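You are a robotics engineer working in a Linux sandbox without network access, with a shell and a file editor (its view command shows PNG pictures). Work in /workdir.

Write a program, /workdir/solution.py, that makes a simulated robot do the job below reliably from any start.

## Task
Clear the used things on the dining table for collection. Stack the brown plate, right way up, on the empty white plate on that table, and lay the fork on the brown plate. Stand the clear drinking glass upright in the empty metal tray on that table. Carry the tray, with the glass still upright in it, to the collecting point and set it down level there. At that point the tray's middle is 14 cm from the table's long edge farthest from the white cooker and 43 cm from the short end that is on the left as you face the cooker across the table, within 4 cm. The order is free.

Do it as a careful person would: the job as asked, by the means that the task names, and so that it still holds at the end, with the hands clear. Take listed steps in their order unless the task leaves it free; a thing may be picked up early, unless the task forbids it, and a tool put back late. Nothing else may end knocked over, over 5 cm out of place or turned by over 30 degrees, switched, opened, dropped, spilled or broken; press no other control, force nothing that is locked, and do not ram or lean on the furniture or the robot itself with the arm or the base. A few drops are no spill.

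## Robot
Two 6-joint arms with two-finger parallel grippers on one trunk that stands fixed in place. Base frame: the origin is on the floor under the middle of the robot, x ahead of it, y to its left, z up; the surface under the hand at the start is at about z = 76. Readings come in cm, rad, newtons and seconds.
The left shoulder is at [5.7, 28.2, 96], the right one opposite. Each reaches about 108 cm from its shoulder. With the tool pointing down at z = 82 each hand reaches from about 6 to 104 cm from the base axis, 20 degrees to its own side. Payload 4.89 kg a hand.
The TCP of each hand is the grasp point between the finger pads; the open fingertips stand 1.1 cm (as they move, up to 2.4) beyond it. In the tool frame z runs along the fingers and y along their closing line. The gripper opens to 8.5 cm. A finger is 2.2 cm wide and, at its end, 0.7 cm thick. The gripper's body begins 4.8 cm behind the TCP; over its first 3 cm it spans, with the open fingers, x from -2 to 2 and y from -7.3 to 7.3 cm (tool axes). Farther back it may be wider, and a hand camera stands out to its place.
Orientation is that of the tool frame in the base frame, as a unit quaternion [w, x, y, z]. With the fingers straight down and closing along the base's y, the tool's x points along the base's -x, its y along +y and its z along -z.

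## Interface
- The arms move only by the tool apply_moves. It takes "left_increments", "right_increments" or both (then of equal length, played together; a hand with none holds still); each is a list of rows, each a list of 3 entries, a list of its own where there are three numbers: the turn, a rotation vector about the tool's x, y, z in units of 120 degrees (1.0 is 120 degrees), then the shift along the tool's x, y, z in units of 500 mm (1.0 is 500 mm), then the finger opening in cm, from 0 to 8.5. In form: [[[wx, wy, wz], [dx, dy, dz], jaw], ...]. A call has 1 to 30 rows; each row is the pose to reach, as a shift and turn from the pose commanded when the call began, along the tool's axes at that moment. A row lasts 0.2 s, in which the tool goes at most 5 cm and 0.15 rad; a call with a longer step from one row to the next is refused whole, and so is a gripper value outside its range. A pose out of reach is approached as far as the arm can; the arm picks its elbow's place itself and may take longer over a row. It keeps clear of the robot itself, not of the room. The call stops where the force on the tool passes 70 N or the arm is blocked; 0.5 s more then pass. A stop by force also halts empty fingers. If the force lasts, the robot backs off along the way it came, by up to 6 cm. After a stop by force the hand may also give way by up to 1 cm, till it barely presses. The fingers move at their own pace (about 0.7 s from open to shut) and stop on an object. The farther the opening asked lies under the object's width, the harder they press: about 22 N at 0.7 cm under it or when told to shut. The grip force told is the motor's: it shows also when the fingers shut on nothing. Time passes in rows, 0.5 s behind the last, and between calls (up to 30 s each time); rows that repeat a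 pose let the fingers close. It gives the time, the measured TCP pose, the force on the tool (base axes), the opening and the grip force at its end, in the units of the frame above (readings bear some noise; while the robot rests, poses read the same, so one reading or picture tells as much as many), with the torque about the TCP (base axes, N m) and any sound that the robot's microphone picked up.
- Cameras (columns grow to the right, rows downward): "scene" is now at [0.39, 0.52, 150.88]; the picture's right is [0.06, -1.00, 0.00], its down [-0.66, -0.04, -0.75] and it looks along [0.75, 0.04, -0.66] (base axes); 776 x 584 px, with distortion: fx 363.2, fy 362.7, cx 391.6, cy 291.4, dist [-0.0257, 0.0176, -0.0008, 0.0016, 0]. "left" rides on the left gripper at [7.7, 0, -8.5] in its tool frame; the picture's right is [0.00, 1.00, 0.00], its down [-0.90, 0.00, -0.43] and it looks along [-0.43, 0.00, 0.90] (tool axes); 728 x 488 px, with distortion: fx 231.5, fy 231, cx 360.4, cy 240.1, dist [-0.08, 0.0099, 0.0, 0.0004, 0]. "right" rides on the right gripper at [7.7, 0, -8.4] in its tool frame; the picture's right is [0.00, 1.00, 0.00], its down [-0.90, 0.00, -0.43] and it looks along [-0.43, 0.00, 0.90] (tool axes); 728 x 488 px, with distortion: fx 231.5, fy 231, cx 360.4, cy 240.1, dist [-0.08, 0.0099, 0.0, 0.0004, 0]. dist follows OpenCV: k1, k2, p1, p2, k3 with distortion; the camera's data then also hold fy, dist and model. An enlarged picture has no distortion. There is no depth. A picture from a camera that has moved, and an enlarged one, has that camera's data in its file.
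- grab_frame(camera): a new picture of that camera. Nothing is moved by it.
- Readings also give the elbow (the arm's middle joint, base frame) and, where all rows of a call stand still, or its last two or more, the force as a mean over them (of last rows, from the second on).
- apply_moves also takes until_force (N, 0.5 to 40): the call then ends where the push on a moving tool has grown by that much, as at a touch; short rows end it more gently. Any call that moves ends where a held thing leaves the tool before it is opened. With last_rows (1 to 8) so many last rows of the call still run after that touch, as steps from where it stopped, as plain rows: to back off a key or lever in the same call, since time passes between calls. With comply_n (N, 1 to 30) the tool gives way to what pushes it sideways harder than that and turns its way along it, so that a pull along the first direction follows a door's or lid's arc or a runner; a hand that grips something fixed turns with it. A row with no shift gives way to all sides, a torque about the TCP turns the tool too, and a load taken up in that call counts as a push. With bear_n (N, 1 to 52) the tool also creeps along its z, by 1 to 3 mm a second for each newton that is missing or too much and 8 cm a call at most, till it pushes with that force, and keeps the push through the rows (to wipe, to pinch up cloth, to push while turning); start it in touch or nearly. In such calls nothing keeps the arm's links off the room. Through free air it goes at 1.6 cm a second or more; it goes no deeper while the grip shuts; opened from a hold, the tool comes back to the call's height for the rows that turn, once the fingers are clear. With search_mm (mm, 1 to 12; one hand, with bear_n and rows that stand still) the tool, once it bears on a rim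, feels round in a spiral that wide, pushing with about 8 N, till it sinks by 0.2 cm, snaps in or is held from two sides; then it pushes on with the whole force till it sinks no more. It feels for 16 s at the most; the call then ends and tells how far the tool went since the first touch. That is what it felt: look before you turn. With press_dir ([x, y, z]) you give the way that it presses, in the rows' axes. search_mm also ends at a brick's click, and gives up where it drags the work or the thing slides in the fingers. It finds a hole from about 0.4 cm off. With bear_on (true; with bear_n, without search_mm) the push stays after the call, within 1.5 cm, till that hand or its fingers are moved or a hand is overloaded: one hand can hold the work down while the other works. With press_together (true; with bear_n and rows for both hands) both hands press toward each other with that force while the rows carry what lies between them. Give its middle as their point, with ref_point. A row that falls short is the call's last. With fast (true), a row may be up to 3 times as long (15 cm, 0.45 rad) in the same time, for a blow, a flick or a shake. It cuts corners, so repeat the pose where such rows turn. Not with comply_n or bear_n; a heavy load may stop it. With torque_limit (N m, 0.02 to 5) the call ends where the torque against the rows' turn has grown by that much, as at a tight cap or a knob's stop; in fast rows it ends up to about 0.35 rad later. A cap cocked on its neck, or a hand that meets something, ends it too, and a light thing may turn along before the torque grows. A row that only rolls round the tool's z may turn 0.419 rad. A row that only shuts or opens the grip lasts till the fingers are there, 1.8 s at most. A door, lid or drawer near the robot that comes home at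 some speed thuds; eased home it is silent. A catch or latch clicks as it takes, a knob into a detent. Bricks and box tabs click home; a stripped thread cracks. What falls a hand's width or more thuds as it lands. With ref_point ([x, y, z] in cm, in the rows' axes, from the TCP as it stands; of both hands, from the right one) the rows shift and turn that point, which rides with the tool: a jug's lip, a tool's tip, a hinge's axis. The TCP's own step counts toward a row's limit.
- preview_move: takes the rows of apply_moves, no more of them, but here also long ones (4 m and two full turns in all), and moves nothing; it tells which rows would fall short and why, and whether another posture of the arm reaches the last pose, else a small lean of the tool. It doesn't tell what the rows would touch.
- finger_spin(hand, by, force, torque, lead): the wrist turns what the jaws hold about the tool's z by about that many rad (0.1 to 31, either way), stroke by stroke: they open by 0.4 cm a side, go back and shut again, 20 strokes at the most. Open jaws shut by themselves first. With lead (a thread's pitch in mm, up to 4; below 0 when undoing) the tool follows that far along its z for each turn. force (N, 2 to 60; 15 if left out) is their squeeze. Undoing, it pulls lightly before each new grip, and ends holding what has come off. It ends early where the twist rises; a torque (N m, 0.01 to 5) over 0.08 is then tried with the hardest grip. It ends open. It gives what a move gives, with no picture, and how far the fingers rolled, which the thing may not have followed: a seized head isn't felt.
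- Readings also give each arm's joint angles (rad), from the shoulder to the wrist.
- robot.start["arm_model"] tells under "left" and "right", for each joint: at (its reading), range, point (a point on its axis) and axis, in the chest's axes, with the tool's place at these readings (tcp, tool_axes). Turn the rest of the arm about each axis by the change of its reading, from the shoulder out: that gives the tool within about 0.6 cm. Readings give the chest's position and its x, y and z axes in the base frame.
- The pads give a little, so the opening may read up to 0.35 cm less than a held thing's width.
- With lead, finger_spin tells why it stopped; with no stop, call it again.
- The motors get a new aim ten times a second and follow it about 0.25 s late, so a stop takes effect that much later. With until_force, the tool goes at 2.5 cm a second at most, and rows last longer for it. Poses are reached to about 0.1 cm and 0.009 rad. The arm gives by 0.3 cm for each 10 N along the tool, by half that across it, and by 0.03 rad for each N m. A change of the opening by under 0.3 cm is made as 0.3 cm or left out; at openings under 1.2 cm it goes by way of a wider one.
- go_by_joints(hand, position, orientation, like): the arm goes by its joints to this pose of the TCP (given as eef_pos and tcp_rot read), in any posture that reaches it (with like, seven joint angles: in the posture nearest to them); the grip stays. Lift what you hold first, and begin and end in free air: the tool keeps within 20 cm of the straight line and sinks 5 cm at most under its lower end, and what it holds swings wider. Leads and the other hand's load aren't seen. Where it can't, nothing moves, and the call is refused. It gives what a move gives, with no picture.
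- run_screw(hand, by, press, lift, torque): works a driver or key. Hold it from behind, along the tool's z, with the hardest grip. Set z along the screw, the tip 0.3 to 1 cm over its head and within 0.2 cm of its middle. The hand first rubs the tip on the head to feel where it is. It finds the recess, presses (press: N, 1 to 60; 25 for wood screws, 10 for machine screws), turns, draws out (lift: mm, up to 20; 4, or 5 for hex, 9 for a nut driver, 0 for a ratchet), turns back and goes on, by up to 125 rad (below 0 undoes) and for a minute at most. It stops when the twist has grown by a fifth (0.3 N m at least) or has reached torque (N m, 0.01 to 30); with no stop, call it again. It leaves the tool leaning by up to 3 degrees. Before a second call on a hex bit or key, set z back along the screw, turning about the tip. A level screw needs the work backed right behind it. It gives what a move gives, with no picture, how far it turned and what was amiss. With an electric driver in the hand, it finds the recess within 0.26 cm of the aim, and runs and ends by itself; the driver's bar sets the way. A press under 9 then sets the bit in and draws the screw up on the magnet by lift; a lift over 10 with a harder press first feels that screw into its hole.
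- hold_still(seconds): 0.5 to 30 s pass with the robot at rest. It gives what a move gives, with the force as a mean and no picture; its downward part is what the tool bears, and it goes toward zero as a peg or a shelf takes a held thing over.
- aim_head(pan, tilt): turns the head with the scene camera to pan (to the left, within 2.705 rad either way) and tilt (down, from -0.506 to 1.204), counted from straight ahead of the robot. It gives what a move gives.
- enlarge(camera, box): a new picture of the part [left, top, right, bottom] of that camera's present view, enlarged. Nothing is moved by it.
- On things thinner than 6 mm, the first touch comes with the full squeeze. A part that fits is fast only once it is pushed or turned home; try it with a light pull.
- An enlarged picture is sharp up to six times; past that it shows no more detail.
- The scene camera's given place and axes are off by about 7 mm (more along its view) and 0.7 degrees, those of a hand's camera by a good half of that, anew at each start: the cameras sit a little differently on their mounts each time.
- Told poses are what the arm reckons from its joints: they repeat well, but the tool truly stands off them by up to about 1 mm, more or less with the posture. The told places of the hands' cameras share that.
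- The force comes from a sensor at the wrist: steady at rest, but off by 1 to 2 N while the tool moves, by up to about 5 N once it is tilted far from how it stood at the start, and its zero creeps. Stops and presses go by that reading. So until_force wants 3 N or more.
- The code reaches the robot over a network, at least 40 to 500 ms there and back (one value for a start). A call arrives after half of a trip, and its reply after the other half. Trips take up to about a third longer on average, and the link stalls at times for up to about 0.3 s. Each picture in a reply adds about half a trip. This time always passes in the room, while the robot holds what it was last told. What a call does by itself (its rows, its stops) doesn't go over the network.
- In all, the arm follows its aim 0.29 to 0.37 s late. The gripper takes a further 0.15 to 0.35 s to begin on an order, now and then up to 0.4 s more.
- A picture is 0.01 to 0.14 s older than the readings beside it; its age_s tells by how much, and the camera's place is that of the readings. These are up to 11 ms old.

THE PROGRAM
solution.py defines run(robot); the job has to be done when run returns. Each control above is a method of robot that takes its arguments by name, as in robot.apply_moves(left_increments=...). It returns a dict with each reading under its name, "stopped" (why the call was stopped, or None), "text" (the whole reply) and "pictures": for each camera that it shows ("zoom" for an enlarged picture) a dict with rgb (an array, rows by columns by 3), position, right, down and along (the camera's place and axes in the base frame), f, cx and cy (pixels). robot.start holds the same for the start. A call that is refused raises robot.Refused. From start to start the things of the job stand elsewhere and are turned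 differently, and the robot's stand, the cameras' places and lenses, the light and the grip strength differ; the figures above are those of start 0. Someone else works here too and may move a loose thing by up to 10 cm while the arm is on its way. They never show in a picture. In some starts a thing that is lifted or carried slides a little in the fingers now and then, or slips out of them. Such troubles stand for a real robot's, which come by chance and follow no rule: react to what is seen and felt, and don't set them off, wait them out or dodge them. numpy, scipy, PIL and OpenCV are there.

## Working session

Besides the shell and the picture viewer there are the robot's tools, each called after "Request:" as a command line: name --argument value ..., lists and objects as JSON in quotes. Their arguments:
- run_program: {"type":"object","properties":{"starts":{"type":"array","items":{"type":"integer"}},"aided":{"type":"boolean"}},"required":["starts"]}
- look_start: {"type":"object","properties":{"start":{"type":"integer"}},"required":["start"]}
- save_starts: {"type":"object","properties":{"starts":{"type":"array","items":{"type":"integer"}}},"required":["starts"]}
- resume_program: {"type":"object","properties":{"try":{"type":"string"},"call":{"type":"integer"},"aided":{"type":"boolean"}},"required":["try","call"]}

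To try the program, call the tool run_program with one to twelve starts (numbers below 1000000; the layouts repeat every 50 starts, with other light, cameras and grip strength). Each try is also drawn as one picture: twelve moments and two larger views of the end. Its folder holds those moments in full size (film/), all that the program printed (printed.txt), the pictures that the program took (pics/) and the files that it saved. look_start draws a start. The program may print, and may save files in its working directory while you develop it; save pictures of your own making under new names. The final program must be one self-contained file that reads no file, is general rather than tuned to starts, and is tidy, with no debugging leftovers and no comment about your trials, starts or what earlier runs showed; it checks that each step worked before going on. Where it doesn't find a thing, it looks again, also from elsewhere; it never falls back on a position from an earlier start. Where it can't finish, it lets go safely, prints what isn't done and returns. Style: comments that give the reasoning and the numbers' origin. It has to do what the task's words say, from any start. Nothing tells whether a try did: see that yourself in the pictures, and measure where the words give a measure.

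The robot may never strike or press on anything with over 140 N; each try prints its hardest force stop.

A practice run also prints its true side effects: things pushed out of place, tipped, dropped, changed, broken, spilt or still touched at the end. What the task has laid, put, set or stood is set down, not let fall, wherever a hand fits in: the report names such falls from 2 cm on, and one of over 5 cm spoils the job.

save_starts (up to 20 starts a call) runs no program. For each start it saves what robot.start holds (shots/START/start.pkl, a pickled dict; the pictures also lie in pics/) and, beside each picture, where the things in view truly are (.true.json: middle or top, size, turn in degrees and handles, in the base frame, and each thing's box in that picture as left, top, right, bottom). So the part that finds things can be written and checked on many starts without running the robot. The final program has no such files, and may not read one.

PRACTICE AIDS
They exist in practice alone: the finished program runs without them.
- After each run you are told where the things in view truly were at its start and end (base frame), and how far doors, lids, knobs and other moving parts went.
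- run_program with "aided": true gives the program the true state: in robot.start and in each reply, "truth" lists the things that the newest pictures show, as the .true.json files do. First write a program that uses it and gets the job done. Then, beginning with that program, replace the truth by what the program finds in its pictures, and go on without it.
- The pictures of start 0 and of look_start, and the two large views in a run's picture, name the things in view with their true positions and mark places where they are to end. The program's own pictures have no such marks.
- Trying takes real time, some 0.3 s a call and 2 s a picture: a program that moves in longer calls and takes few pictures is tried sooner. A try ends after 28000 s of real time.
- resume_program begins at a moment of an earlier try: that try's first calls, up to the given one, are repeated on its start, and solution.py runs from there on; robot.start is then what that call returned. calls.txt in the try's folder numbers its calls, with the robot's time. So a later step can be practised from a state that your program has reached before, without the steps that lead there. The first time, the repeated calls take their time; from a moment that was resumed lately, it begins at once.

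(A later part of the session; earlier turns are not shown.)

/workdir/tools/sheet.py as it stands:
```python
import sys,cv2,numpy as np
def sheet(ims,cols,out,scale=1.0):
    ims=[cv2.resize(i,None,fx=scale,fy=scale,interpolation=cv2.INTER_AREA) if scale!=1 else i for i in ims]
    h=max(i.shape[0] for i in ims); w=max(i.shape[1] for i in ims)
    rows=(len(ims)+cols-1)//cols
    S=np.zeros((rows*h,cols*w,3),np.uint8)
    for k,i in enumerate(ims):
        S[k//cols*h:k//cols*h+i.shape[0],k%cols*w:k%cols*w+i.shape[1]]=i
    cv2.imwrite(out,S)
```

```bash
cd /workdir; cat > tools/truth.py <<'E'
import json,pickle,numpy as np
def truth(s):
    T={}
    for c in ['scene','left','right']:
        for t in json.load(open(f'/workdir/shots/{s}/pics/000_{c}.true.json'))['things']:
            T[(t['name'],tuple(t.get('centre',t.get('top'))))]=t
    out={}
    pl=sorted([t for k,t in T.items() if k[0]=='plate'],key=lambda t:t['centre'][0])
    for k,t in T.items(): out[k[0]]=t
    out['brown']=pl[0]; out['white']=pl[-1]
    return out
E
sleep 20; python3 - <<'E'
import sys; sys.path.insert(0,'/workdir/tools')
from truth import *
import cv2
from sheet import sheet
ims=[]
for s in range(50):
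    try: T=truth(s)
    except Exception as e: print(s,e); continue
    d=pickle.load(open(f'/workdir/shots/{s}/start.pkl','rb'))
    p=d['pictures']
    o=np.array(T['dinner place']['top'][:2])-[65,30]
    im=np.full((300,420,3),255,np.uint8)
    def P(x,y): return (int(210-(y-o[1])*3),int(290-(x-o[0]-40)*3))
    def rect(c,sz,yaw,col):
        a=np.radians(yaw);u=np.array([np.cos(a),np.sin(a)]);v=np.array([-u[1],u[0]])
        cv2.polylines(im,[np.array([P(*(np.array(c[:2])+u*i*sz[0]/2+v*j*sz[1]/2)) for i,j in[(1,1),(1,-1),(-1,-1),(-1,1)]])],True,col,1)
    rect((48+40+o[0],o[1]),(80,130),0,(100,100,100))
    cv2.circle(im,P(*T['brown']['centre'][:2]),33,(0,80,160),2); cv2.circle(im,P(*T['white']['centre'][:2]),33,(150,150,150),2)
    for n,col in(('fork',(0,0,0)),('baking tin',(255,0,0)),('glass',(255,0,255))):
        if n in T: rect(T[n]['centre'],T[n]['size'],T[n]['yaw'],col)
        else: print(s,'no',n)
    rect((65.2+o[0],-48.1+o[1]),(24,24),7,(0,200,0))
    cv2.circle(im,P(85.8+o[0],42.5+o[1]),12,(0,0,255),2)
    cv2.circle(im,P(94+o[0],-50+o[1]),21,(255,100,0),2);cv2.circle(im,P(106+o[0],-30+o[1]),18,(255,100,0),2)
    cv2.putText(im,f"{s} {o}",(5,25),0,0.8,(0,0,0),2); ims.append(im)
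    print(s,o,p['scene']['rgb'].shape,p['scene']['f'],p['left']['rgb'].shape,p['left']['f'],p['left']['model'],p['left'].get('dist'),np.round(p['left']['position']-d['left_eef_pos'],1),np.round(p['left']['along'],2),d['chest position'], T['dinner place']['yaw'])
sheet(ims,8,'/workdir/view/a.png',0.58)
E
```

```text
0 [0. 0.] (584, 776, 3) 363.2 (488, 728, 3) 231.5 radial [-0.08    0.0099  0.      0.0004  0.    ] [-7.7  0.   8.5] [ 0.43 -0.   -0.9 ] [0.02, -0.0, 96.0] -90.0
1 [5. 0.] (584, 776, 3) 326.4 (488, 728, 3) 231.5 radial [-0.08    0.0099  0.      0.0004  0.    ] [-7.7 -0.   8.5] [ 0.43 -0.   -0.9 ] [-0.02, 0.01, 95.99] -90.0
2 [5. 0.] (584, 776, 3) 377.0 (488, 728, 3) 231.5 radial [-0.08    0.0099  0.      0.0004  0.    ] [-7.7  0.   8.5] [ 0.43 -0.   -0.9 ] [0.0, 0.0, 96.01] -90.0
3 [ 0. -5.] (584, 776, 3) 405.7 (488, 728, 3) 231.5 radial [-0.08    0.0099  0.      0.0004  0.    ] [-7.7 -0.   8.5] [ 0.43 -0.   -0.9 ] [-0.0, 0.0, 95.99] -90.0
4 [5. 5.] (584, 776, 3) 366.1 (488, 728, 3) 231.5 radial [-0.08    0.0099  0.      0.0004  0.    ] [-7.7  0.   8.5] [ 0.43 -0.   -0.9 ] [0.0, -0.01, 96.01] -90.0
5 [ 0. -5.] (584, 776, 3) 389.5 (488, 728, 3) 231.5 radial [-0.08    0.0099  0.      0.0004  0.    ] [-7.6  0.   8.5] [ 0.43  0.   -0.9 ] [0.01, 0.0, 95.98] -90.0
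6 [5. 0.] (584, 776, 3) 324.9 (488, 728, 3) 231.5 radial [-0.08    0.0099  0.      0.0004  0.    ] [-7.7  0.   8.5] [ 0.43 -0.   -0.9 ] [0.0, 0.02, 96.0] -90.0
7 [ 0. -5.] (584, 776, 3) 391.0 (488, 728, 3) 231.5 radial [-0.08    0.0099  0.      0.0004  0.    ] [-7.7 -0.   8.5] [ 0.43 -0.   -0.9 ] [0.0, -0.02, 96.01] -90.0
8 [0. 0.] (584, 776, 3) 349.6 (488, 728, 3) 231.5 radial [-0.08    0.0099  0.      0.0004  0.    ] [-7.7 -0.   8.5] [ 0.43 -0.   -0.9 ] [0.01, -0.01, 96.0] -90.0
9 [0. 0.] (584, 776, 3) 298.9 (488, 728, 3) 231.5 radial [-0.08    0.0099  0.      0.0004  0.    ] [-7.7 -0.1  8.5] [ 0.43  0.   -0.9 ] [0.02, 0.01, 96.0] -90.0
10 [-5. -5.] (584, 776, 3) 332.0 (488, 728, 3) 231.5 radial [-0.08    0.0099  0.      0.0004  0.    ] [-7.7  0.   8.5] [ 0.43 -0.   -0.9 ] [-0.01, -0.01, 96.01] -90.0
11 [0. 0.] (584, 776, 3) 331.9 (488, 728, 3) 231.5 radial [-0.08    0.0099  0.      0.0004  0.    ] [-7.7 -0.   8.5] [ 0.43 -0.   -0.9 ] [-0.02, 0.01, 95.99] -90.0
12 [5. 5.] (584, 776, 3) 300.4 (488, 728, 3) 231.5 radial [-0.08    0.0099  0.      0.0004  0.    ] [-7.7  0.   8.5] [ 0.43  0.   -0.9 ] [0.0, 0.0, 96.0] -90.0
13 [ 5. -5.] (584, 776, 3) 330.4 (488, 728, 3) 231.5 radial [-0.08    0.0099  0.      0.0004  0.    ] [-7.6  0.   8.5] [ 0.43 -0.   -0.9 ] [0.01, 0.0, 95.99] -90.0
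14 [0. 5.] (584, 776, 3) 328.4 (488, 728, 3) 231.5 radial [-0.08    0.0099  0.      0.0004  0.    ] [-7.7  0.   8.5] [ 0.43 -0.   -0.9 ] [-0.0, 0.0, 96.02] -90.0
15 [ 0. -5.] (584, 776, 3) 351.0 (488, 728, 3) 231.5 radial [-0.08    0.0099  0.      0.0004  0.    ] [-7.6 -0.   8.5] [ 0.43 -0.   -0.9 ] [0.03, -0.01, 95.99] -90.0
16 [0. 5.] (584, 776, 3) 410.2 (488, 728, 3) 231.5 radial [-0.08    0.0099  0.      0.0004  0.    ] [-7.7 -0.   8.5] [ 0.43 -0.   -0.9 ] [-0.0, 0.01, 96.01] -90.0
17 [0. 0.] (584, 776, 3) 341.0 (488, 728, 3) 231.5 radial [-0.08    0.0099  0.      0.0004  0.    ] [-7.7 -0.   8.5] [ 0.43 -0.   -0.9 ] [-0.01, -0.01, 96.0] -90.0
18 [-5. -5.] (584, 776, 3) 390.3 (488, 728, 3) 231.5 radial [-0.08    0.0099  0.      0.0004  0.    ] [-7.7 -0.   8.5] [ 0.43  0.   -0.9 ] [-0.0, 0.0, 96.01] -90.0
19 [0. 0.] (584, 776, 3) 337.1 (488, 728, 3) 231.5 radial [-0.08    0.0099  0.      0.0004  0.    ] [-7.6 -0.   8.5] [ 0.43 -0.   -0.9 ] [-0.01, 0.02, 96.02] -90.0
20 [5. 0.] (584, 776, 3) 411.9 (488, 728, 3) 231.5 radial [-0.08    0.0099  0.      0.0004  0.    ] [-7.6  0.   8.5] [ 0.43  0.   -0.9 ] [-0.0, 0.01, 96.0] -90.0
21 [0. 0.] (584, 776, 3) 366.2 (488, 728, 3) 231.5 radial [-0.08    0.0099  0.      0.0004  0.    ] [-7.7 -0.   8.5] [ 0.43 -0.   -0.9 ] [0.01, 0.01, 96.0] -90.0
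22 [0. 5.] (584, 776, 3) 379.3 (488, 728, 3) 231.5 radial [-0.08    0.0099  0.      0.0004  0.    ] [-7.7  0.   8.5] [ 0.43 -0.   -0.9 ] [0.0, 0.0, 95.98] -90.0
23 [5. 0.] (584, 776, 3) 358.7 (488, 728, 3) 231.5 radial [-0.08    0.0099  0.      0.0004  0.    ] [-7.7 -0.1  8.5] [ 0.43  0.   -0.9 ] [-0.0, -0.0, 96.01] -90.0
24 [0. 0.] (584, 776, 3) 349.4 (488, 728, 3) 231.5 radial [-0.08    0.0099  0.      0.0004  0.    ] [-7.6 -0.   8.5] [ 0.43  0.   -0.9 ] [0.0, -0.02, 96.01] -90.0
25 [5. 0.] (584, 776, 3) 302.3 (488, 728, 3) 231.5 radial [-0.08    0.0099  0.      0.0004  0.    ] [-7.7 -0.   8.5] [ 0.43  0.   -0.9 ] [0.0, 0.0, 96.01] -90.0
26 [5. 5.] (584, 776, 3) 299.9 (488, 728, 3) 231.5 radial [-0.08    0.0099  0.      0.0004  0.    ] [-7.7 -0.   8.5] [ 0.43 -0.   -0.9 ] [-0.01, -0.01, 95.99] -90.0
27 [5. 5.] (584, 776, 3) 300.4 (488, 728, 3) 231.5 radial [-0.08    0.0099  0.      0.0004  0.    ] [-7.7  0.   8.5] [ 0.43 -0.   -0.9 ] [0.01, 0.0, 95.99] -90.0
28 [ 5. -5.] (584, 776, 3) 376.7 (488, 728, 3) 231.5 radial [-0.08    0.0099  0.      0.0004  0.    ] [-7.7  0.   8.5] [ 0.43 -0.   -0.9 ] [0.0, 0.02, 95.99] -90.0
29 [ 5. -5.] (584, 776, 3) 356.1 (488, 728, 3) 231.5 radial [-0.08    0.0099  0.      0.0004  0.    ] [-7.7 -0.   8.5] [ 0.43 -0.   -0.9 ] [-0.02, 0.01, 96.0] -90.0
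30 [0. 5.] (584, 776, 3) 399.4 (488, 728, 3) 231.5 radial [-0.08    0.0099  0.      0.0004  0.    ] [-7.6  0.   8.5] [ 0.43  0.   -0.9 ] [-0.01, -0.01, 96.0] -90.0
31 [5. 5.] (584, 776, 3) 378.5 (488, 728, 3) 231.5 radial [-0.08    0.0099  0.      0.0004  0.    ] [-7.7  0.   8.5] [ 0.43 -0.   -0.9 ] [-0.01, -0.02, 96.02] -90.0
32 [0. 5.] (584, 776, 3) 320.3 (488, 728, 3) 231.5 radial [-0.08    0.0099  0.      0.0004  0.    ] [-7.7  0.   8.5] [ 0.43 -0.   -0.9 ] [0.01, -0.02, 96.01] -90.0
33 [5. 0.] (584, 776, 3) 409.9 (488, 728, 3) 231.5 radial [-0.08    0.0099  0.      0.0004  0.    ] [-7.7  0.   8.5] [ 0.43 -0.   -0.9 ] [0.01, -0.0, 96.01] -90.0
34 [5. 0.] (584, 776, 3) 411.5 (488, 728, 3) 231.5 radial [-0.08    0.0099  0.      0.0004  0.    ] [-7.7  0.   8.5] [ 0.43  0.   -0.9 ] [0.0, -0.01, 96.01] -90.0
35 [ 0. -5.] (584, 776, 3) 394.5 (488, 728, 3) 231.5 radial [-0.08    0.0099  0.      0.0004  0.    ] [-7.7  0.   8.5] [ 0.43  0.   -0.9 ] [0.01, -0.0, 96.0] -90.0
36 [-5.  0.] (584, 776, 3) 306.7 (488, 728, 3) 231.5 radial [-0.08    0.0099  0.      0.0004  0.    ] [-7.7 -0.   8.5] [ 0.43 -0.   -0.9 ] [0.02, 0.01, 96.01] -90.0
37 [ 0. -5.] (584, 776, 3) 308.5 (488, 728, 3) 231.5 radial [-0.08    0.0099  0.      0.0004  0.    ] [-7.6 -0.   8.5] [ 0.43  0.   -0.9 ] [-0.0, -0.01, 95.99] -90.0
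38 [-5.  5.] (584, 776, 3) 361.1 (488, 728, 3) 231.5 radial [-0.08    0.0099  0.      0.0004  0.    ] [-7.6  0.   8.5] [ 0.43 -0.   -0.9 ] [-0.01, 0.02, 96.01] -90.0
39 [0. 5.] (584, 776, 3) 405.8 (488, 728, 3) 231.5 radial [-0.08    0.0099  0.      0.0004  0.    ] [-7.7  0.   8.5] [ 0.43  0.   -0.9 ] [0.02, 0.02, 96.02] -90.0
40 [5. 0.] (584, 776, 3) 315.5 (488, 728, 3) 231.5 radial [-0.08    0.0099  0.      0.0004  0.    ] [-7.8  0.1  8.5] [ 0.43 -0.   -0.9 ] [0.0, 0.01, 96.01] -90.0
41 [ 0. -5.] (584, 776, 3) 409.7 (488, 728, 3) 231.5 radial [-0.08    0.0099  0.      0.0004  0.    ] [-7.6 -0.   8.5] [ 0.43 -0.   -0.9 ] [-0.01, -0.0, 96.01] -90.0
42 [-5.  0.] (584, 776, 3) 316.7 (488, 728, 3) 231.5 radial [-0.08    0.0099  0.      0.0004  0.    ] [-7.7  0.   8.5] [ 0.43  0.   -0.9 ] [-0.01, 0.03, 96.0] -90.0
43 [ 5. -5.] (584, 776, 3) 301.2 (488, 728, 3) 231.5 radial [-0.08    0.0099  0.      0.0004  0.    ] [-7.7 -0.   8.5] [ 0.43 -0.   -0.9 ] [0.01, 0.01, 95.99] -90.0
44 [5. 0.] (584, 776, 3) 370.0 (488, 728, 3) 231.5 radial [-0.08    0.0099  0.      0.0004  0.    ] [-7.7 -0.   8.5] [ 0.43 -0.   -0.9 ] [-0.0, -0.02, 95.99] -90.0
45 [5. 0.] (584, 776, 3) 374.9 (488, 728, 3) 231.5 radial [-0.08    0.0099  0.      0.0004  0.    ] [-7.7 -0.   8.5] [ 0.43  0.   -0.9 ] [0.01, 0.0, 95.99] -90.0
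46 [0. 0.] (584, 776, 3) 299.8 (488, 728, 3) 231.5 radial [-0.08    0.0099  0.      0.0004  0.    ] [-7.7  0.   8.5] [ 0.43  0.   -0.9 ] [0.0, 0.01, 96.01] -90.0
47 [0. 5.] (584, 776, 3) 405.7 (488, 728, 3) 231.5 radial [-0.08    0.0099  0.      0.0004  0.    ] [-7.7 -0.   8.5] [ 0.43  0.   -0.9 ] [0.0, 0.0, 95.99] -90.0
48 [ 0. -5.] (584, 776, 3) 337.4 (488, 728, 3) 231.5 radial [-0.08    0.0099  0.      0.0004  0.    ] [-7.7 -0.   8.5] [ 0.43 -0.   -0.9 ] [-0.01, -0.01, 95.99] -90.0
49 [ 0. -5.] (584, 776, 3) 313.8 (488, 728, 3) 231.5 radial [-0.08    0.0099  0.      0.0004  0.    ] [-7.7 -0.   8.4] [ 0.43  0.   -0.9 ] [-0.01, -0.02, 95.99] -90.0
```

View /workdir/view/a.png

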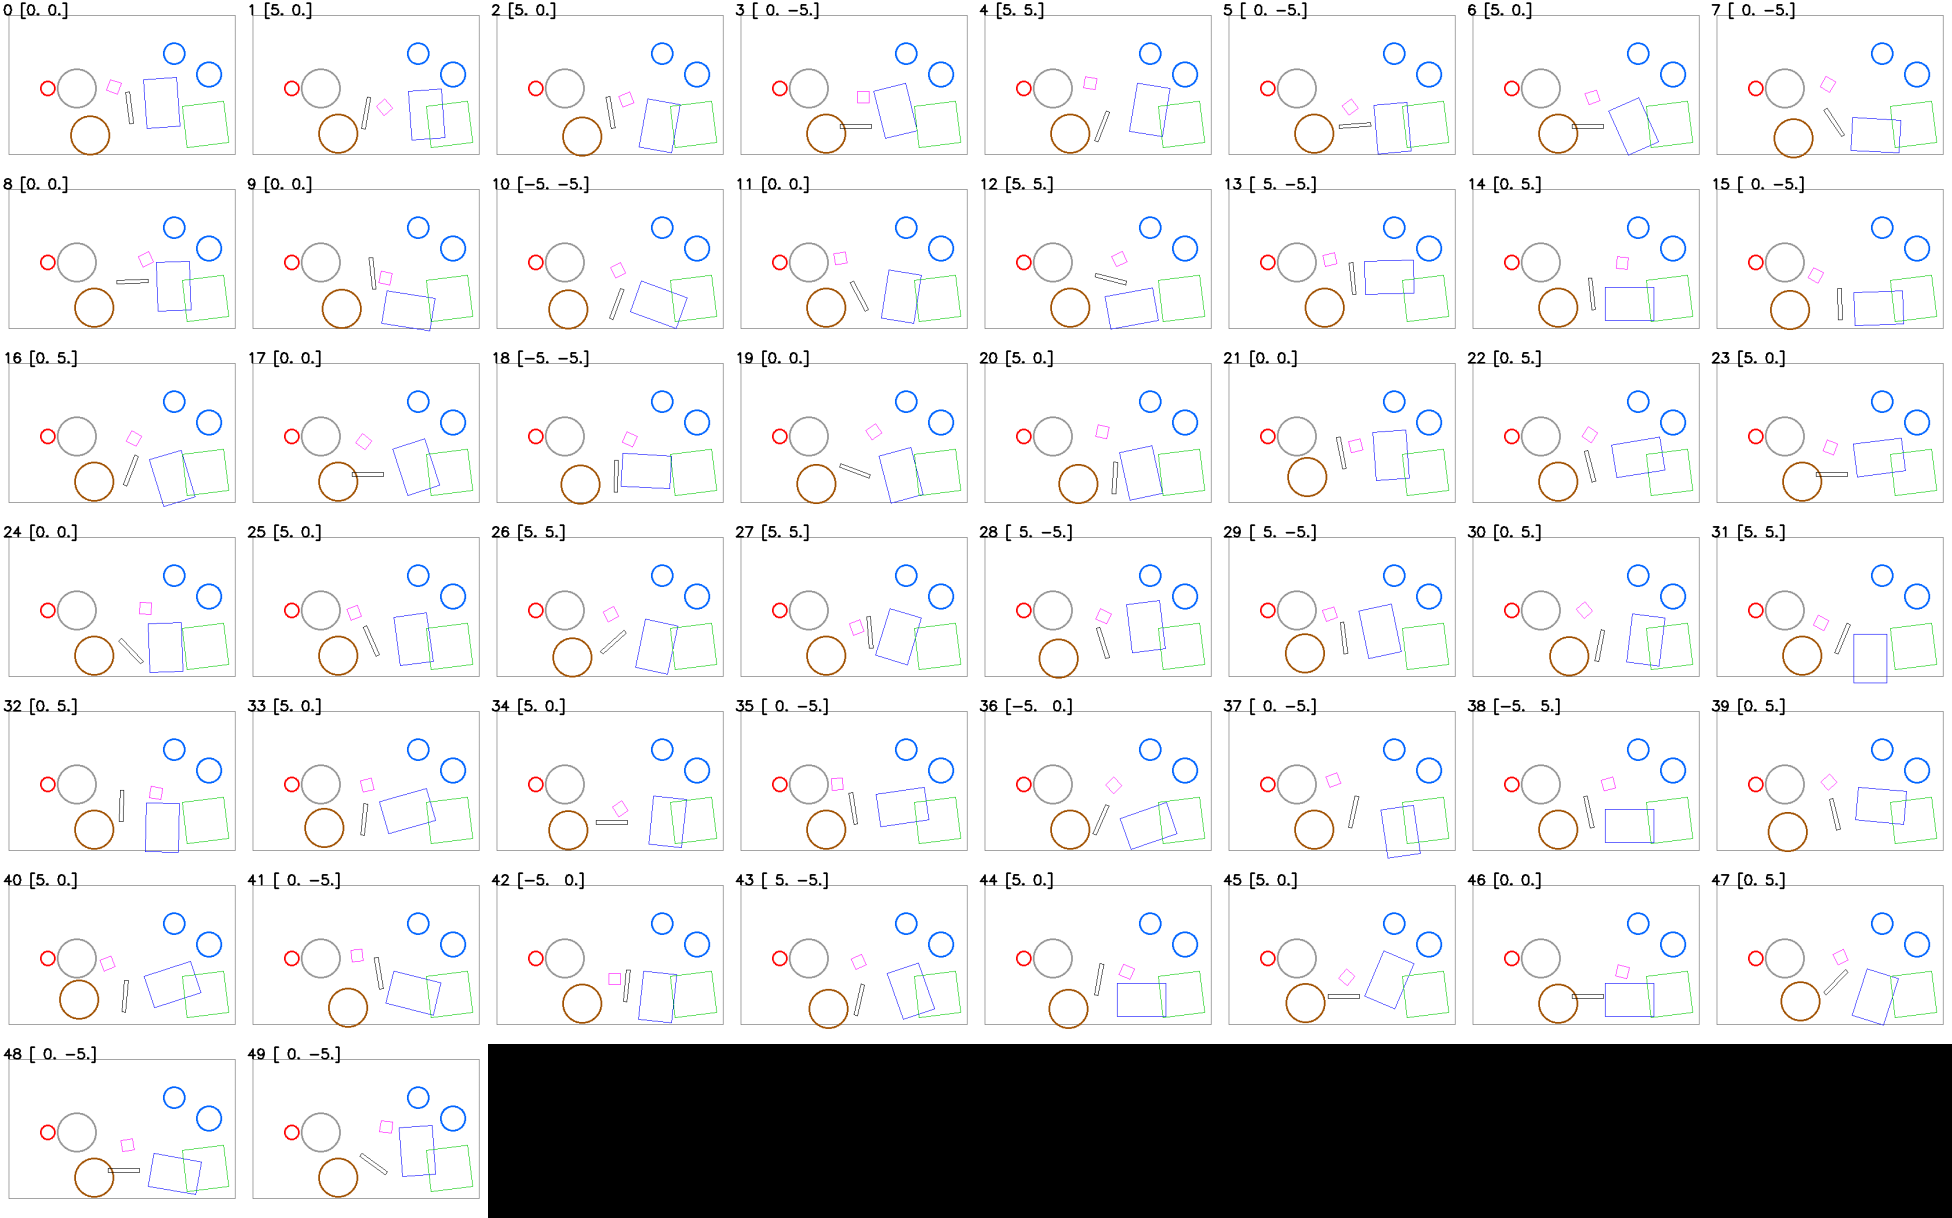

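```bash
cd /workdir; mkdir -p dev; cat > dev/lib0.py <<'E'
import numpy as np, cv2, pickle, time
from scipy.spatial.transform import Rotation as Rot
def Rq(q): return Rot.from_quat([q[1],q[2],q[3],q[0]]).as_matrix()
def qR(R):
    x,y,z,w=Rot.from_matrix(R).as_quat(); return [float(w),float(x),float(y),float(z)]
def Rz(a): return Rot.from_euler('z',a,degrees=True).as_matrix()
def Rx(a): return Rot.from_euler('x',a,degrees=True).as_matrix()
def Ry(a): return Rot.from_euler('y',a,degrees=True).as_matrix()
DOWN=np.diag([-1.,1,-1])
class B:
    def __init__(s,robot):
        s.r=robot; s.st=dict(robot.start); s.jaw={h:s.st[h+'_finger_gap'] for h in('left','right')}; s.n=0
    def up(s,r):
        s.st.update(r); return r
    def pose(s,h): return np.array(s.st[h+'_eef_pos'],float),Rq(s.st[h+'_tcp_rot'])
    def rows(s,h,p,R,n,jaw):
        p0,R0=s.pose(h); d=R0.T@(p-p0); w=Rot.from_matrix(R0.T@R).as_rotvec()
        return [[list(map(float,w*k/n/np.radians(120))),list(map(float,d*k/n/50)),float(jaw)] for k in range(1,n+1)]
    def go(s,h,p=None,R=None,jaw=None,step=4.,turn=0.13,hold=0,**kw):
        p0,R0=s.pose(h)
        p=p0 if p is None else np.array(p,float); R=R0 if R is None else R
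        if jaw is not None: s.jaw[h]=jaw
        while True:
            p0,R0=s.pose(h)
            w=Rot.from_matrix(R0.T@R).as_rotvec()
            n=max(1,int(np.ceil(max(np.linalg.norm(p-p0)/step,np.linalg.norm(w)/turn))))
            rows=s.rows(h,p,R,n,s.jaw[h]); rows+= [rows[-1]]*hold
            r=s.up(s.r.apply_moves(**{h+'_increments':rows[:30]},**kw))
            if len(rows)<=30 or r['stopped']: return r
    def show(s,tag,h):
        t=s.st
        print(tag,h,'t',t['clock'],'p',t[h+'_eef_pos'],'z',np.round(s.pose(h)[1][:,2],3),'F',t[h+'_force'],'M',t[h+'_moment'],'gap',t[h+'_finger_gap'],'g',t[h+'_grasp_force'],'stop',t.get('stopped'))
    def pic(s,cam,tag,box=None):
        r=s.r.enlarge(camera=cam,box=box) if box else s.r.grab_frame(camera=cam)
        p=r['pictures']['zoom' if box else cam]
        pickle.dump(p,open(f'{tag}.pkl','wb')); cv2.imwrite(f'{tag}.png',p['rgb'][...,::-1]); s.last=r
        return p
def proj(c,P):
    d=np.asarray(P,float)-c['position']; z=d@c['along']; x=d@c['right']/z; y=d@c['down']/z
    k=c.get('dist')
    if k is not None:
        r2=x*x+y*y; f=1+k[0]*r2+k[1]*r2*r2+k[4]*r2**3
        x,y=x*f+2*k[2]*x*y+k[3]*(r2+2*x*x),y*f+k[2]*(r2+2*y*y)+2*k[3]*x*y
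    return np.stack([c['cx']+c['f']*x,c['cy']+c.get('fy',c['f'])*y],-1)
def boxat(c,P,half):
    u,v=proj(c,P); h,w=c['rgb'].shape[:2]; a=half*w/h
    return [int(max(0,u-a)),int(max(0,v-half)),int(min(w,u+a)),int(min(h,v+half))]
E
cat > dev/e1.py <<'E'
def run(robot):
    b=B(robot)
    import os; print(os.getcwd(), os.path.exists('/workdir/dev/lib0.py'), [m for m in dir(robot) if m[0]!='_'])
    r=b.go('left',[50,45,108],DOWN); print(r['text']); print(r.keys(), r['pictures'].keys())
    b.go('right',[50,-48,108],DOWN)
    c=b.pic('scene','sc'); print(b.last['text'], b.last.keys())
    b.pic('scene','z_plate',boxat(c,[58.8,18.2,77],45)); print(b.last['text'],{k:(v if k!='rgb' else v.shape) for k,v in b.last['pictures']['zoom'].items()})
    b.pic('scene','z_glass',boxat(c,[82,0,79],50))
    b.pic('scene','z_tray',boxat(c,[77,-23,77],55))
    b.pic('scene','z_white',boxat(c,[86,30,77],45))
    # plate profile from the table's edge, camera level with the table
    R=DOWN@Ry(0)
    R=np.array([[0,0,-1.],[0,1,0],[1,0,0]]).T   # camera under the hand, fingers forward
    R=np.array([[0,0,1.],[0,-1,0],[1,0,0]]).T
    print(robot.preview_move(left_increments=b.rows('left',np.array([40,18,85.]),Ry(-70)@DOWN,5,8.5))['text'])
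    b.go('left',[45,18,100],Ry(-30)@DOWN); b.show('a','left')
    b.go('left',[44,18,86],Ry(-55)@DOWN); b.show('a','left')
    c=b.pic('left','l_plate'); print(c['position'],c['along'])
    b.pic('left','l_plate_z',boxat(c,[58.8,18.2,77],130))
    b.go('left',[50,45,108],DOWN)
    b.go('right',[76,-23,100],DOWN); c=b.pic('right','r_tray'); b.pic('right','r_tray_z',boxat(c,[77.6,-23,78],130))
    b.go('right',[76,-4,90],DOWN); c=b.pic('right','r_fork'); b.pic('right','r_fork_z',boxat(c,[76,-4,76],120))
    b.go('right',[86,4.5,96],DOWN); c=b.pic('right','r_glass'); b.pic('right','r_glass_z',boxat(c,[86.8,4.5,81],80))
E
cat dev/lib0.py dev/e1.py > solution.py
```

```text
(no output)
```

Request:
run_program --starts '[0]' --aided true

```text
start 0: the program ran to its end; ended at 19 s after 22 calls; force stops 0; side effects: none; picture: runs/004_start0/film.png
truly, at the start (base frame, cm): plate middle [58.8, 18.2, 77.4], turned -97.0 degrees; plate middle [86.0, 26.0, 77.4], turned -90.0 degrees; fork middle [74.7, -4.5, 76.4], turned 7.0 degrees; glass middle [86.8, 4.5, 80.7], turned -109.0 degrees; baking tin middle [77.6, -23.1, 78.2], turned 4.0 degrees; dinner place top [65.0, 30.0, 76.0], turned -90.0 degrees; mug middle [85.8, 42.5, 80.6], turned -60.0 degrees; green napkin middle [65.2, -48.1, 76.1], its own corners [[51.3, -37.4, 76.1], [54.2, -61.2, 76.1], [78.2, -58.5, 76.1], [75.3, -34.8, 76.6]], 100% lying open
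truly, at the end (base frame, cm): plate middle [58.8, 18.2, 77.4], turned -97.0 degrees; plate middle [86.0, 26.0, 77.4], turned -90.0 degrees; fork middle [74.7, -4.5, 76.4], turned 7.0 degrees; glass middle [86.8, 4.5, 80.7], turned -109.0 degrees; baking tin middle [77.6, -23.1, 78.2], turned 4.0 degrees; dinner place top [65.0, 30.0, 76.0], turned -90.0 degrees; wicker basket middle [108.0, 0.0, 82.5], turned -90.0 degrees; bread roll middle [107.9, -0.2, 79.1]; bread roll middle [107.8, 9.5, 79.0]; bread roll middle [107.9, -9.3, 79.1]; milk jug middle [106.1, -30.1, 83.5], turned -120.0 degrees; mug middle [85.8, 42.5, 80.6], turned -60.0 degrees
/workdir/runs/004_start0 True ['Refused', 'start']
clock: 1.9
left_eef_pos: [50.0, 45.03, 108.0]
left_tcp_rot: [0.001, 0.0, 1.0, -0.002]
left_force: [0.3, -0.3, 0.0]
left_moment: [0.05, 0.0, 0.01]
left_finger_gap: 8.5
left_grasp_force: 0.1
left_joint angles: [-0.38, -0.161, 0.0, 1.88, 1.719, 1.566, -0.38]
left_elbow: [-0.11, 38.78, 137.97]
right_eef_pos: [52.05, -20.83, 104.46]
right_tcp_rot: [0.0, 0.0, 1.0, 0.0]
right_force: [-0.5, 0.1, -0.1]
right_moment: [-0.02, -0.08, -0.02]
right_finger_gap: 8.5
right_grasp_force: 0.1
right_joint angles: [0.162, 0.021, 0.0, 1.803, 1.824, 1.571, 0.164]
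right_elbow: [6.82, -41.2, 138.52]
left joints allow a turn about the tool's z of: [2.618, -3.316]
chest position: [0.02, -0.0, 96.0]
chest axes: [[1.0, 0.0001, 0.0], [-0.0001, 1.0, 0.0], [0.0, 0.0, 1.0]]
head pan, tilt: [0.058, 0.723]
dict_keys(['stopped', 'text', 'clock', 'left_eef_pos', 'left_tcp_rot', 'left_force', 'left_moment', 'left_finger_gap', 'left_grasp_force', 'left_joint angles', 'left_elbow', 'right_eef_pos', 'right_tcp_rot', 'right_force', 'right_moment', 'right_finger_gap', 'right_grasp_force', 'right_joint angles', 'right_elbow', "left joints allow a turn about the tool's z of", 'chest position', 'chest axes', 'head pan, tilt', 'truth', 'pictures']) dict_keys([])
taken dict_keys(['stopped', 'text', 'taken', 'truth', 'pictures'])
6.43 times; it has an f, cx and cy of its own {'position': array([  0.39,   0.52, 150.88]), 'right': array([ 0.0571, -0.9984,  0.    ]), 'down': array([-0.6608, -0.0378, -0.7496]), 'along': array([ 0.7484,  0.0428, -0.6619]), 'f': 2335.5, 'cx': 751.4, 'cy': -107.0, 'age_s': 0.037, 'rgb': (584, 776, 3)}
left hand would fall short: row 4, 5 (row 4: the arm would meet the robot's body; short by 4.9 cm and 0.157 rad; no clear posture reaches the last pose from here; it does with the tool turned by [-0.087, 0.0, -0.244] rad about the base axes)
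a left t 7.3 p [44.91, 18.0, 99.92] z [ 0.5    0.005 -0.866] F [-0.7, -0.9, -0.6] M [0.08, -0.13, 0.04] gap 8.5 g 0.1 stop None
a left t 8.8 p [44.07, 17.99, 86.08] z [ 0.817 -0.004 -0.577] F [-0.4, -2.4, -1.1] M [0.15, -0.13, 0.22] gap 8.5 g 0.0 stop None
[32.74 18.02 84.64] [ 0.9857 -0.0038 -0.1681]
```

```bash
cd /workdir; ls runs/004_start0 runs/004_start0/pics | head -60; cat runs/004_start0/calls.txt | head -8; python3 -c "
import sys; sys.path.insert(0,'tools')
from sheet import *
d='runs/004_start0/'
sheet([cv2.imread(d+n+'.png') for n in ['z_plate','z_glass','z_tray','z_white']],2,'view/a.png')
sheet([cv2.imread(d+n+'.png') for n in ['l_plate_z','r_tray_z','r_fork','r_fork_z','r_glass','r_glass_z']],2,'view/b.png')
"
```

```text
runs/004_start0:
calls.txt
film
film.png
l_plate.pkl
l_plate.png
l_plate_z.pkl
l_plate_z.png
pics
printed.txt
r_fork.pkl
r_fork.png
r_fork_z.pkl
r_fork_z.png
r_glass.pkl
r_glass.png
r_glass_z.pkl
r_glass_z.png
r_tray.pkl
r_tray.png
r_tray_z.pkl
r_tray_z.png
sc.pkl
sc.png
solution.py
z_glass.pkl
z_glass.png
z_plate.pkl
z_plate.png
z_tray.pkl
z_tray.png
z_white.pkl
z_white.png

runs/004_start0/pics:
000_left.json
000_left.png
000_right.json
000_right.png
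000_scene.json
000_scene.png
003_scene.json
003_scene.png
004_zoom.json
004_zoom.png
005_zoom.json
005_zoom.png
006_zoom.json
006_zoom.png
007_zoom.json
007_zoom.png
011_left.json
011_left.png
012_zoom.json
012_zoom.png
016_right.json
016_right.png
017_zoom.json
017_zoom.png
019_right.json
1 1.9 s apply_moves
2 4.0 s apply_moves
3 4.1 s grab_frame
4 4.3 s enlarge
5 4.5 s enlarge
6 4.7 s enlarge
7 4.8 s enlarge
8 5.0 s preview_move
```

View /workdir/view/a.png

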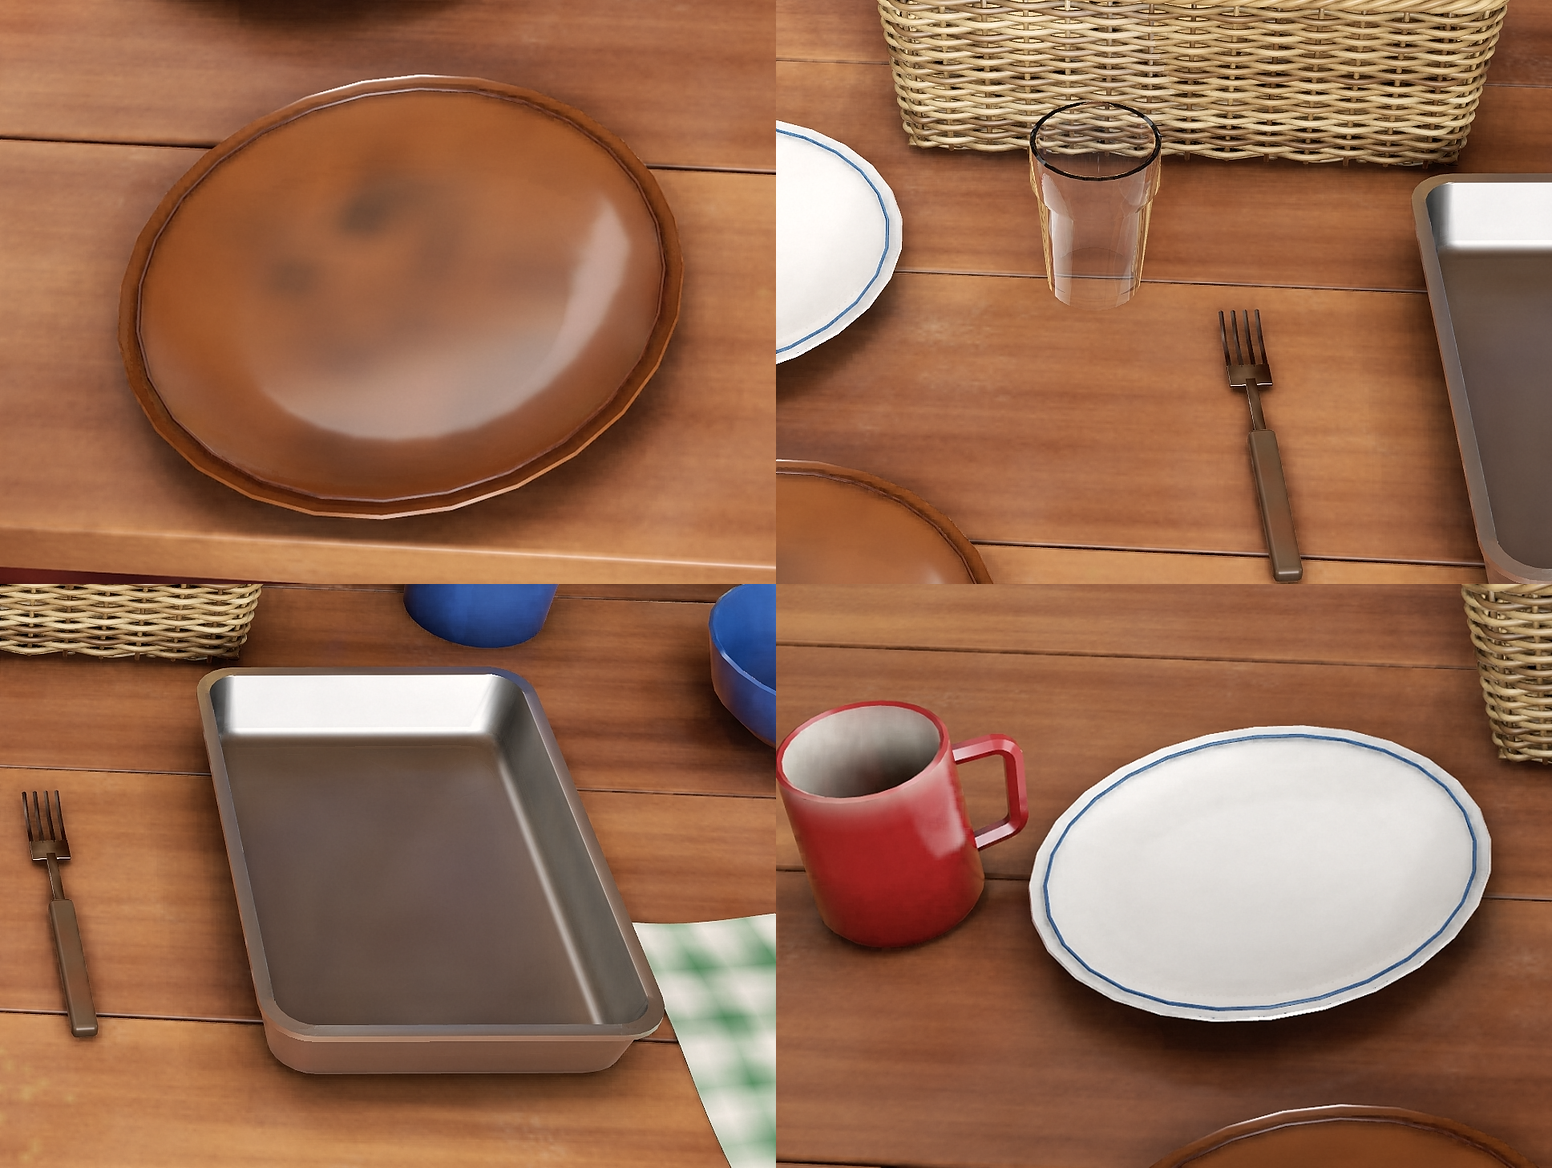

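View /workdir/view/b.png

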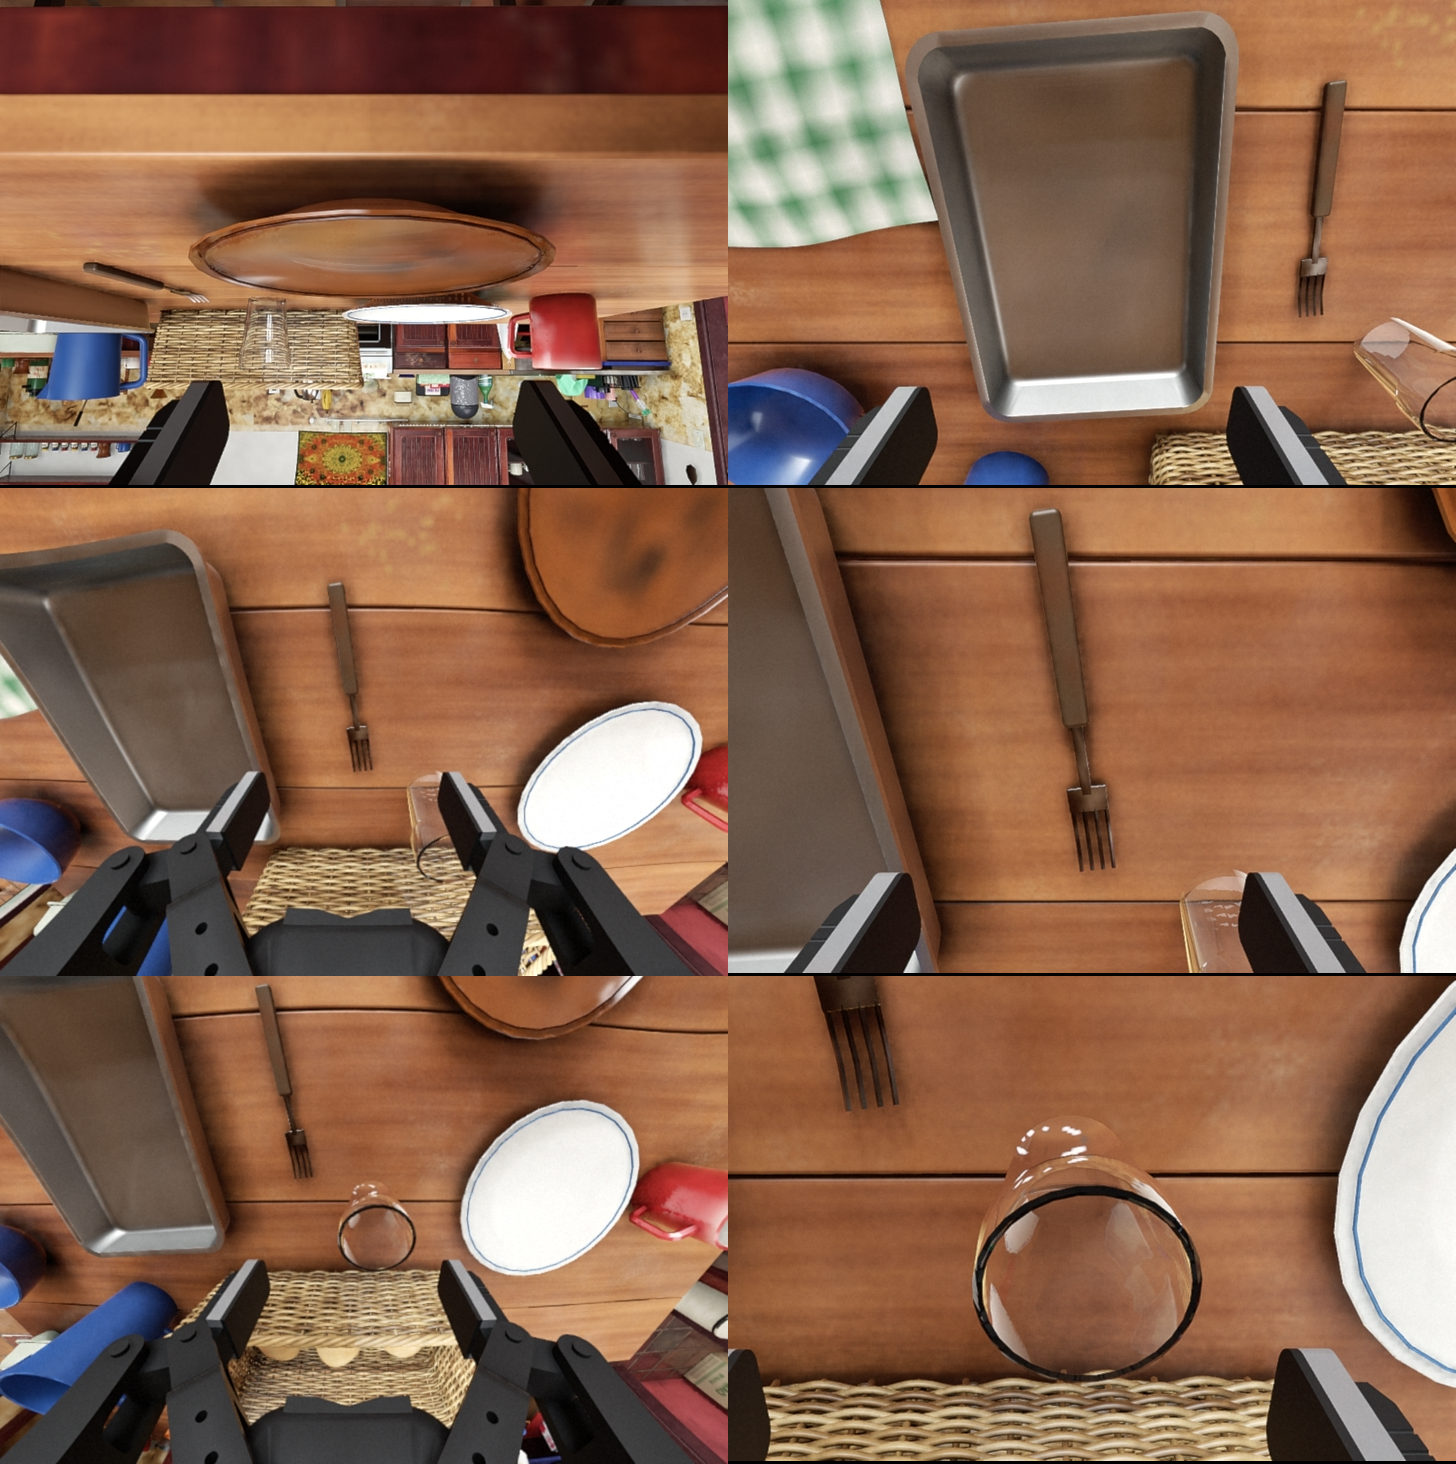

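```bash
cd /workdir; cat >> dev/lib0.py <<'E'
UP=np.array([0,0,1.])
def hv(a): return np.array([np.cos(np.radians(a)),np.sin(np.radians(a)),0])
def slant(az,th,sgn=1):
    u=hv(az); t=np.radians(th); z=u*np.cos(t)-UP*np.sin(t); y=sgn*(u*np.sin(t)+UP*np.cos(t))
    return np.stack([np.cross(y,z),y,z],1)
def tr(b,name,near=None):
    L=[t for t in b.last['truth'] if t['name']==name] if isinstance(b.last['truth'],list) else [t for t in b.last['truth']['things'] if t['name']==name]
    if near is not None: L.sort(key=lambda t:np.linalg.norm(np.array(t['centre'][:2])-near[:2]))
    return [(t['centre'],t.get('yaw'),t.get('tilt'),t.get('foot_top_z')) for t in L]
E
cat > dev/e2.py <<'E'
def run(robot):
    b=B(robot)
    c=np.array([58.8,18.2,76.])
    b.go('right',[50,-22,100],Rz(90)@Ry(-40)@DOWN); b.go('right',[53,-8,86],Rz(90)@Ry(-60)@DOWN); b.show('cam','right')
    az=-35
    for k,(th,zt,depth) in enumerate([(38,78.8,2.0),(30,78.6,2.4)]):
        R=slant(az,th,1); u=hv(az); z=R[:,2]
        rim=c-u*10.9+UP*2.5
        p=rim+z*(depth-2.3)+R[:,1]*0.3
        print('p',p)
        b.go('left',p-z*4+UP*6,R,jaw=2.2); b.show('pre','left')
        b.go('left',p-z*4,R); b.show('pre','left')
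        b.go('left',p,R,until_force=6); b.show('in','left')
        cc=b.pic('right',f'a{k}0',[214,120,514,320]); print(tr(b,'plate'))
        b.go('left',jaw=0,hold=4); b.show('shut','left')
        b.pic('right',f'a{k}1',[214,120,514,320]); print(tr(b,'plate'))
        b.go('left',b.pose('left')[0]+UP*4,step=1,hold=3); b.show('lift','left')
        b.up(robot.hold_still(seconds=3)); b.show('still','left')
        b.pic('right',f'a{k}2',[214,120,514,320]); print(tr(b,'plate'))
        b.go('left',p,R,step=1); b.go('left',jaw=2.2,hold=3); b.go('left',p-z*4,R,step=1); b.show('out','left')
        b.pic('right',f'x'); t=tr(b,'plate',c); print(t); c[:2]=t[0][0][:2]
E
cat dev/lib0.py dev/e2.py > solution.py
```

```text
(no output)
```

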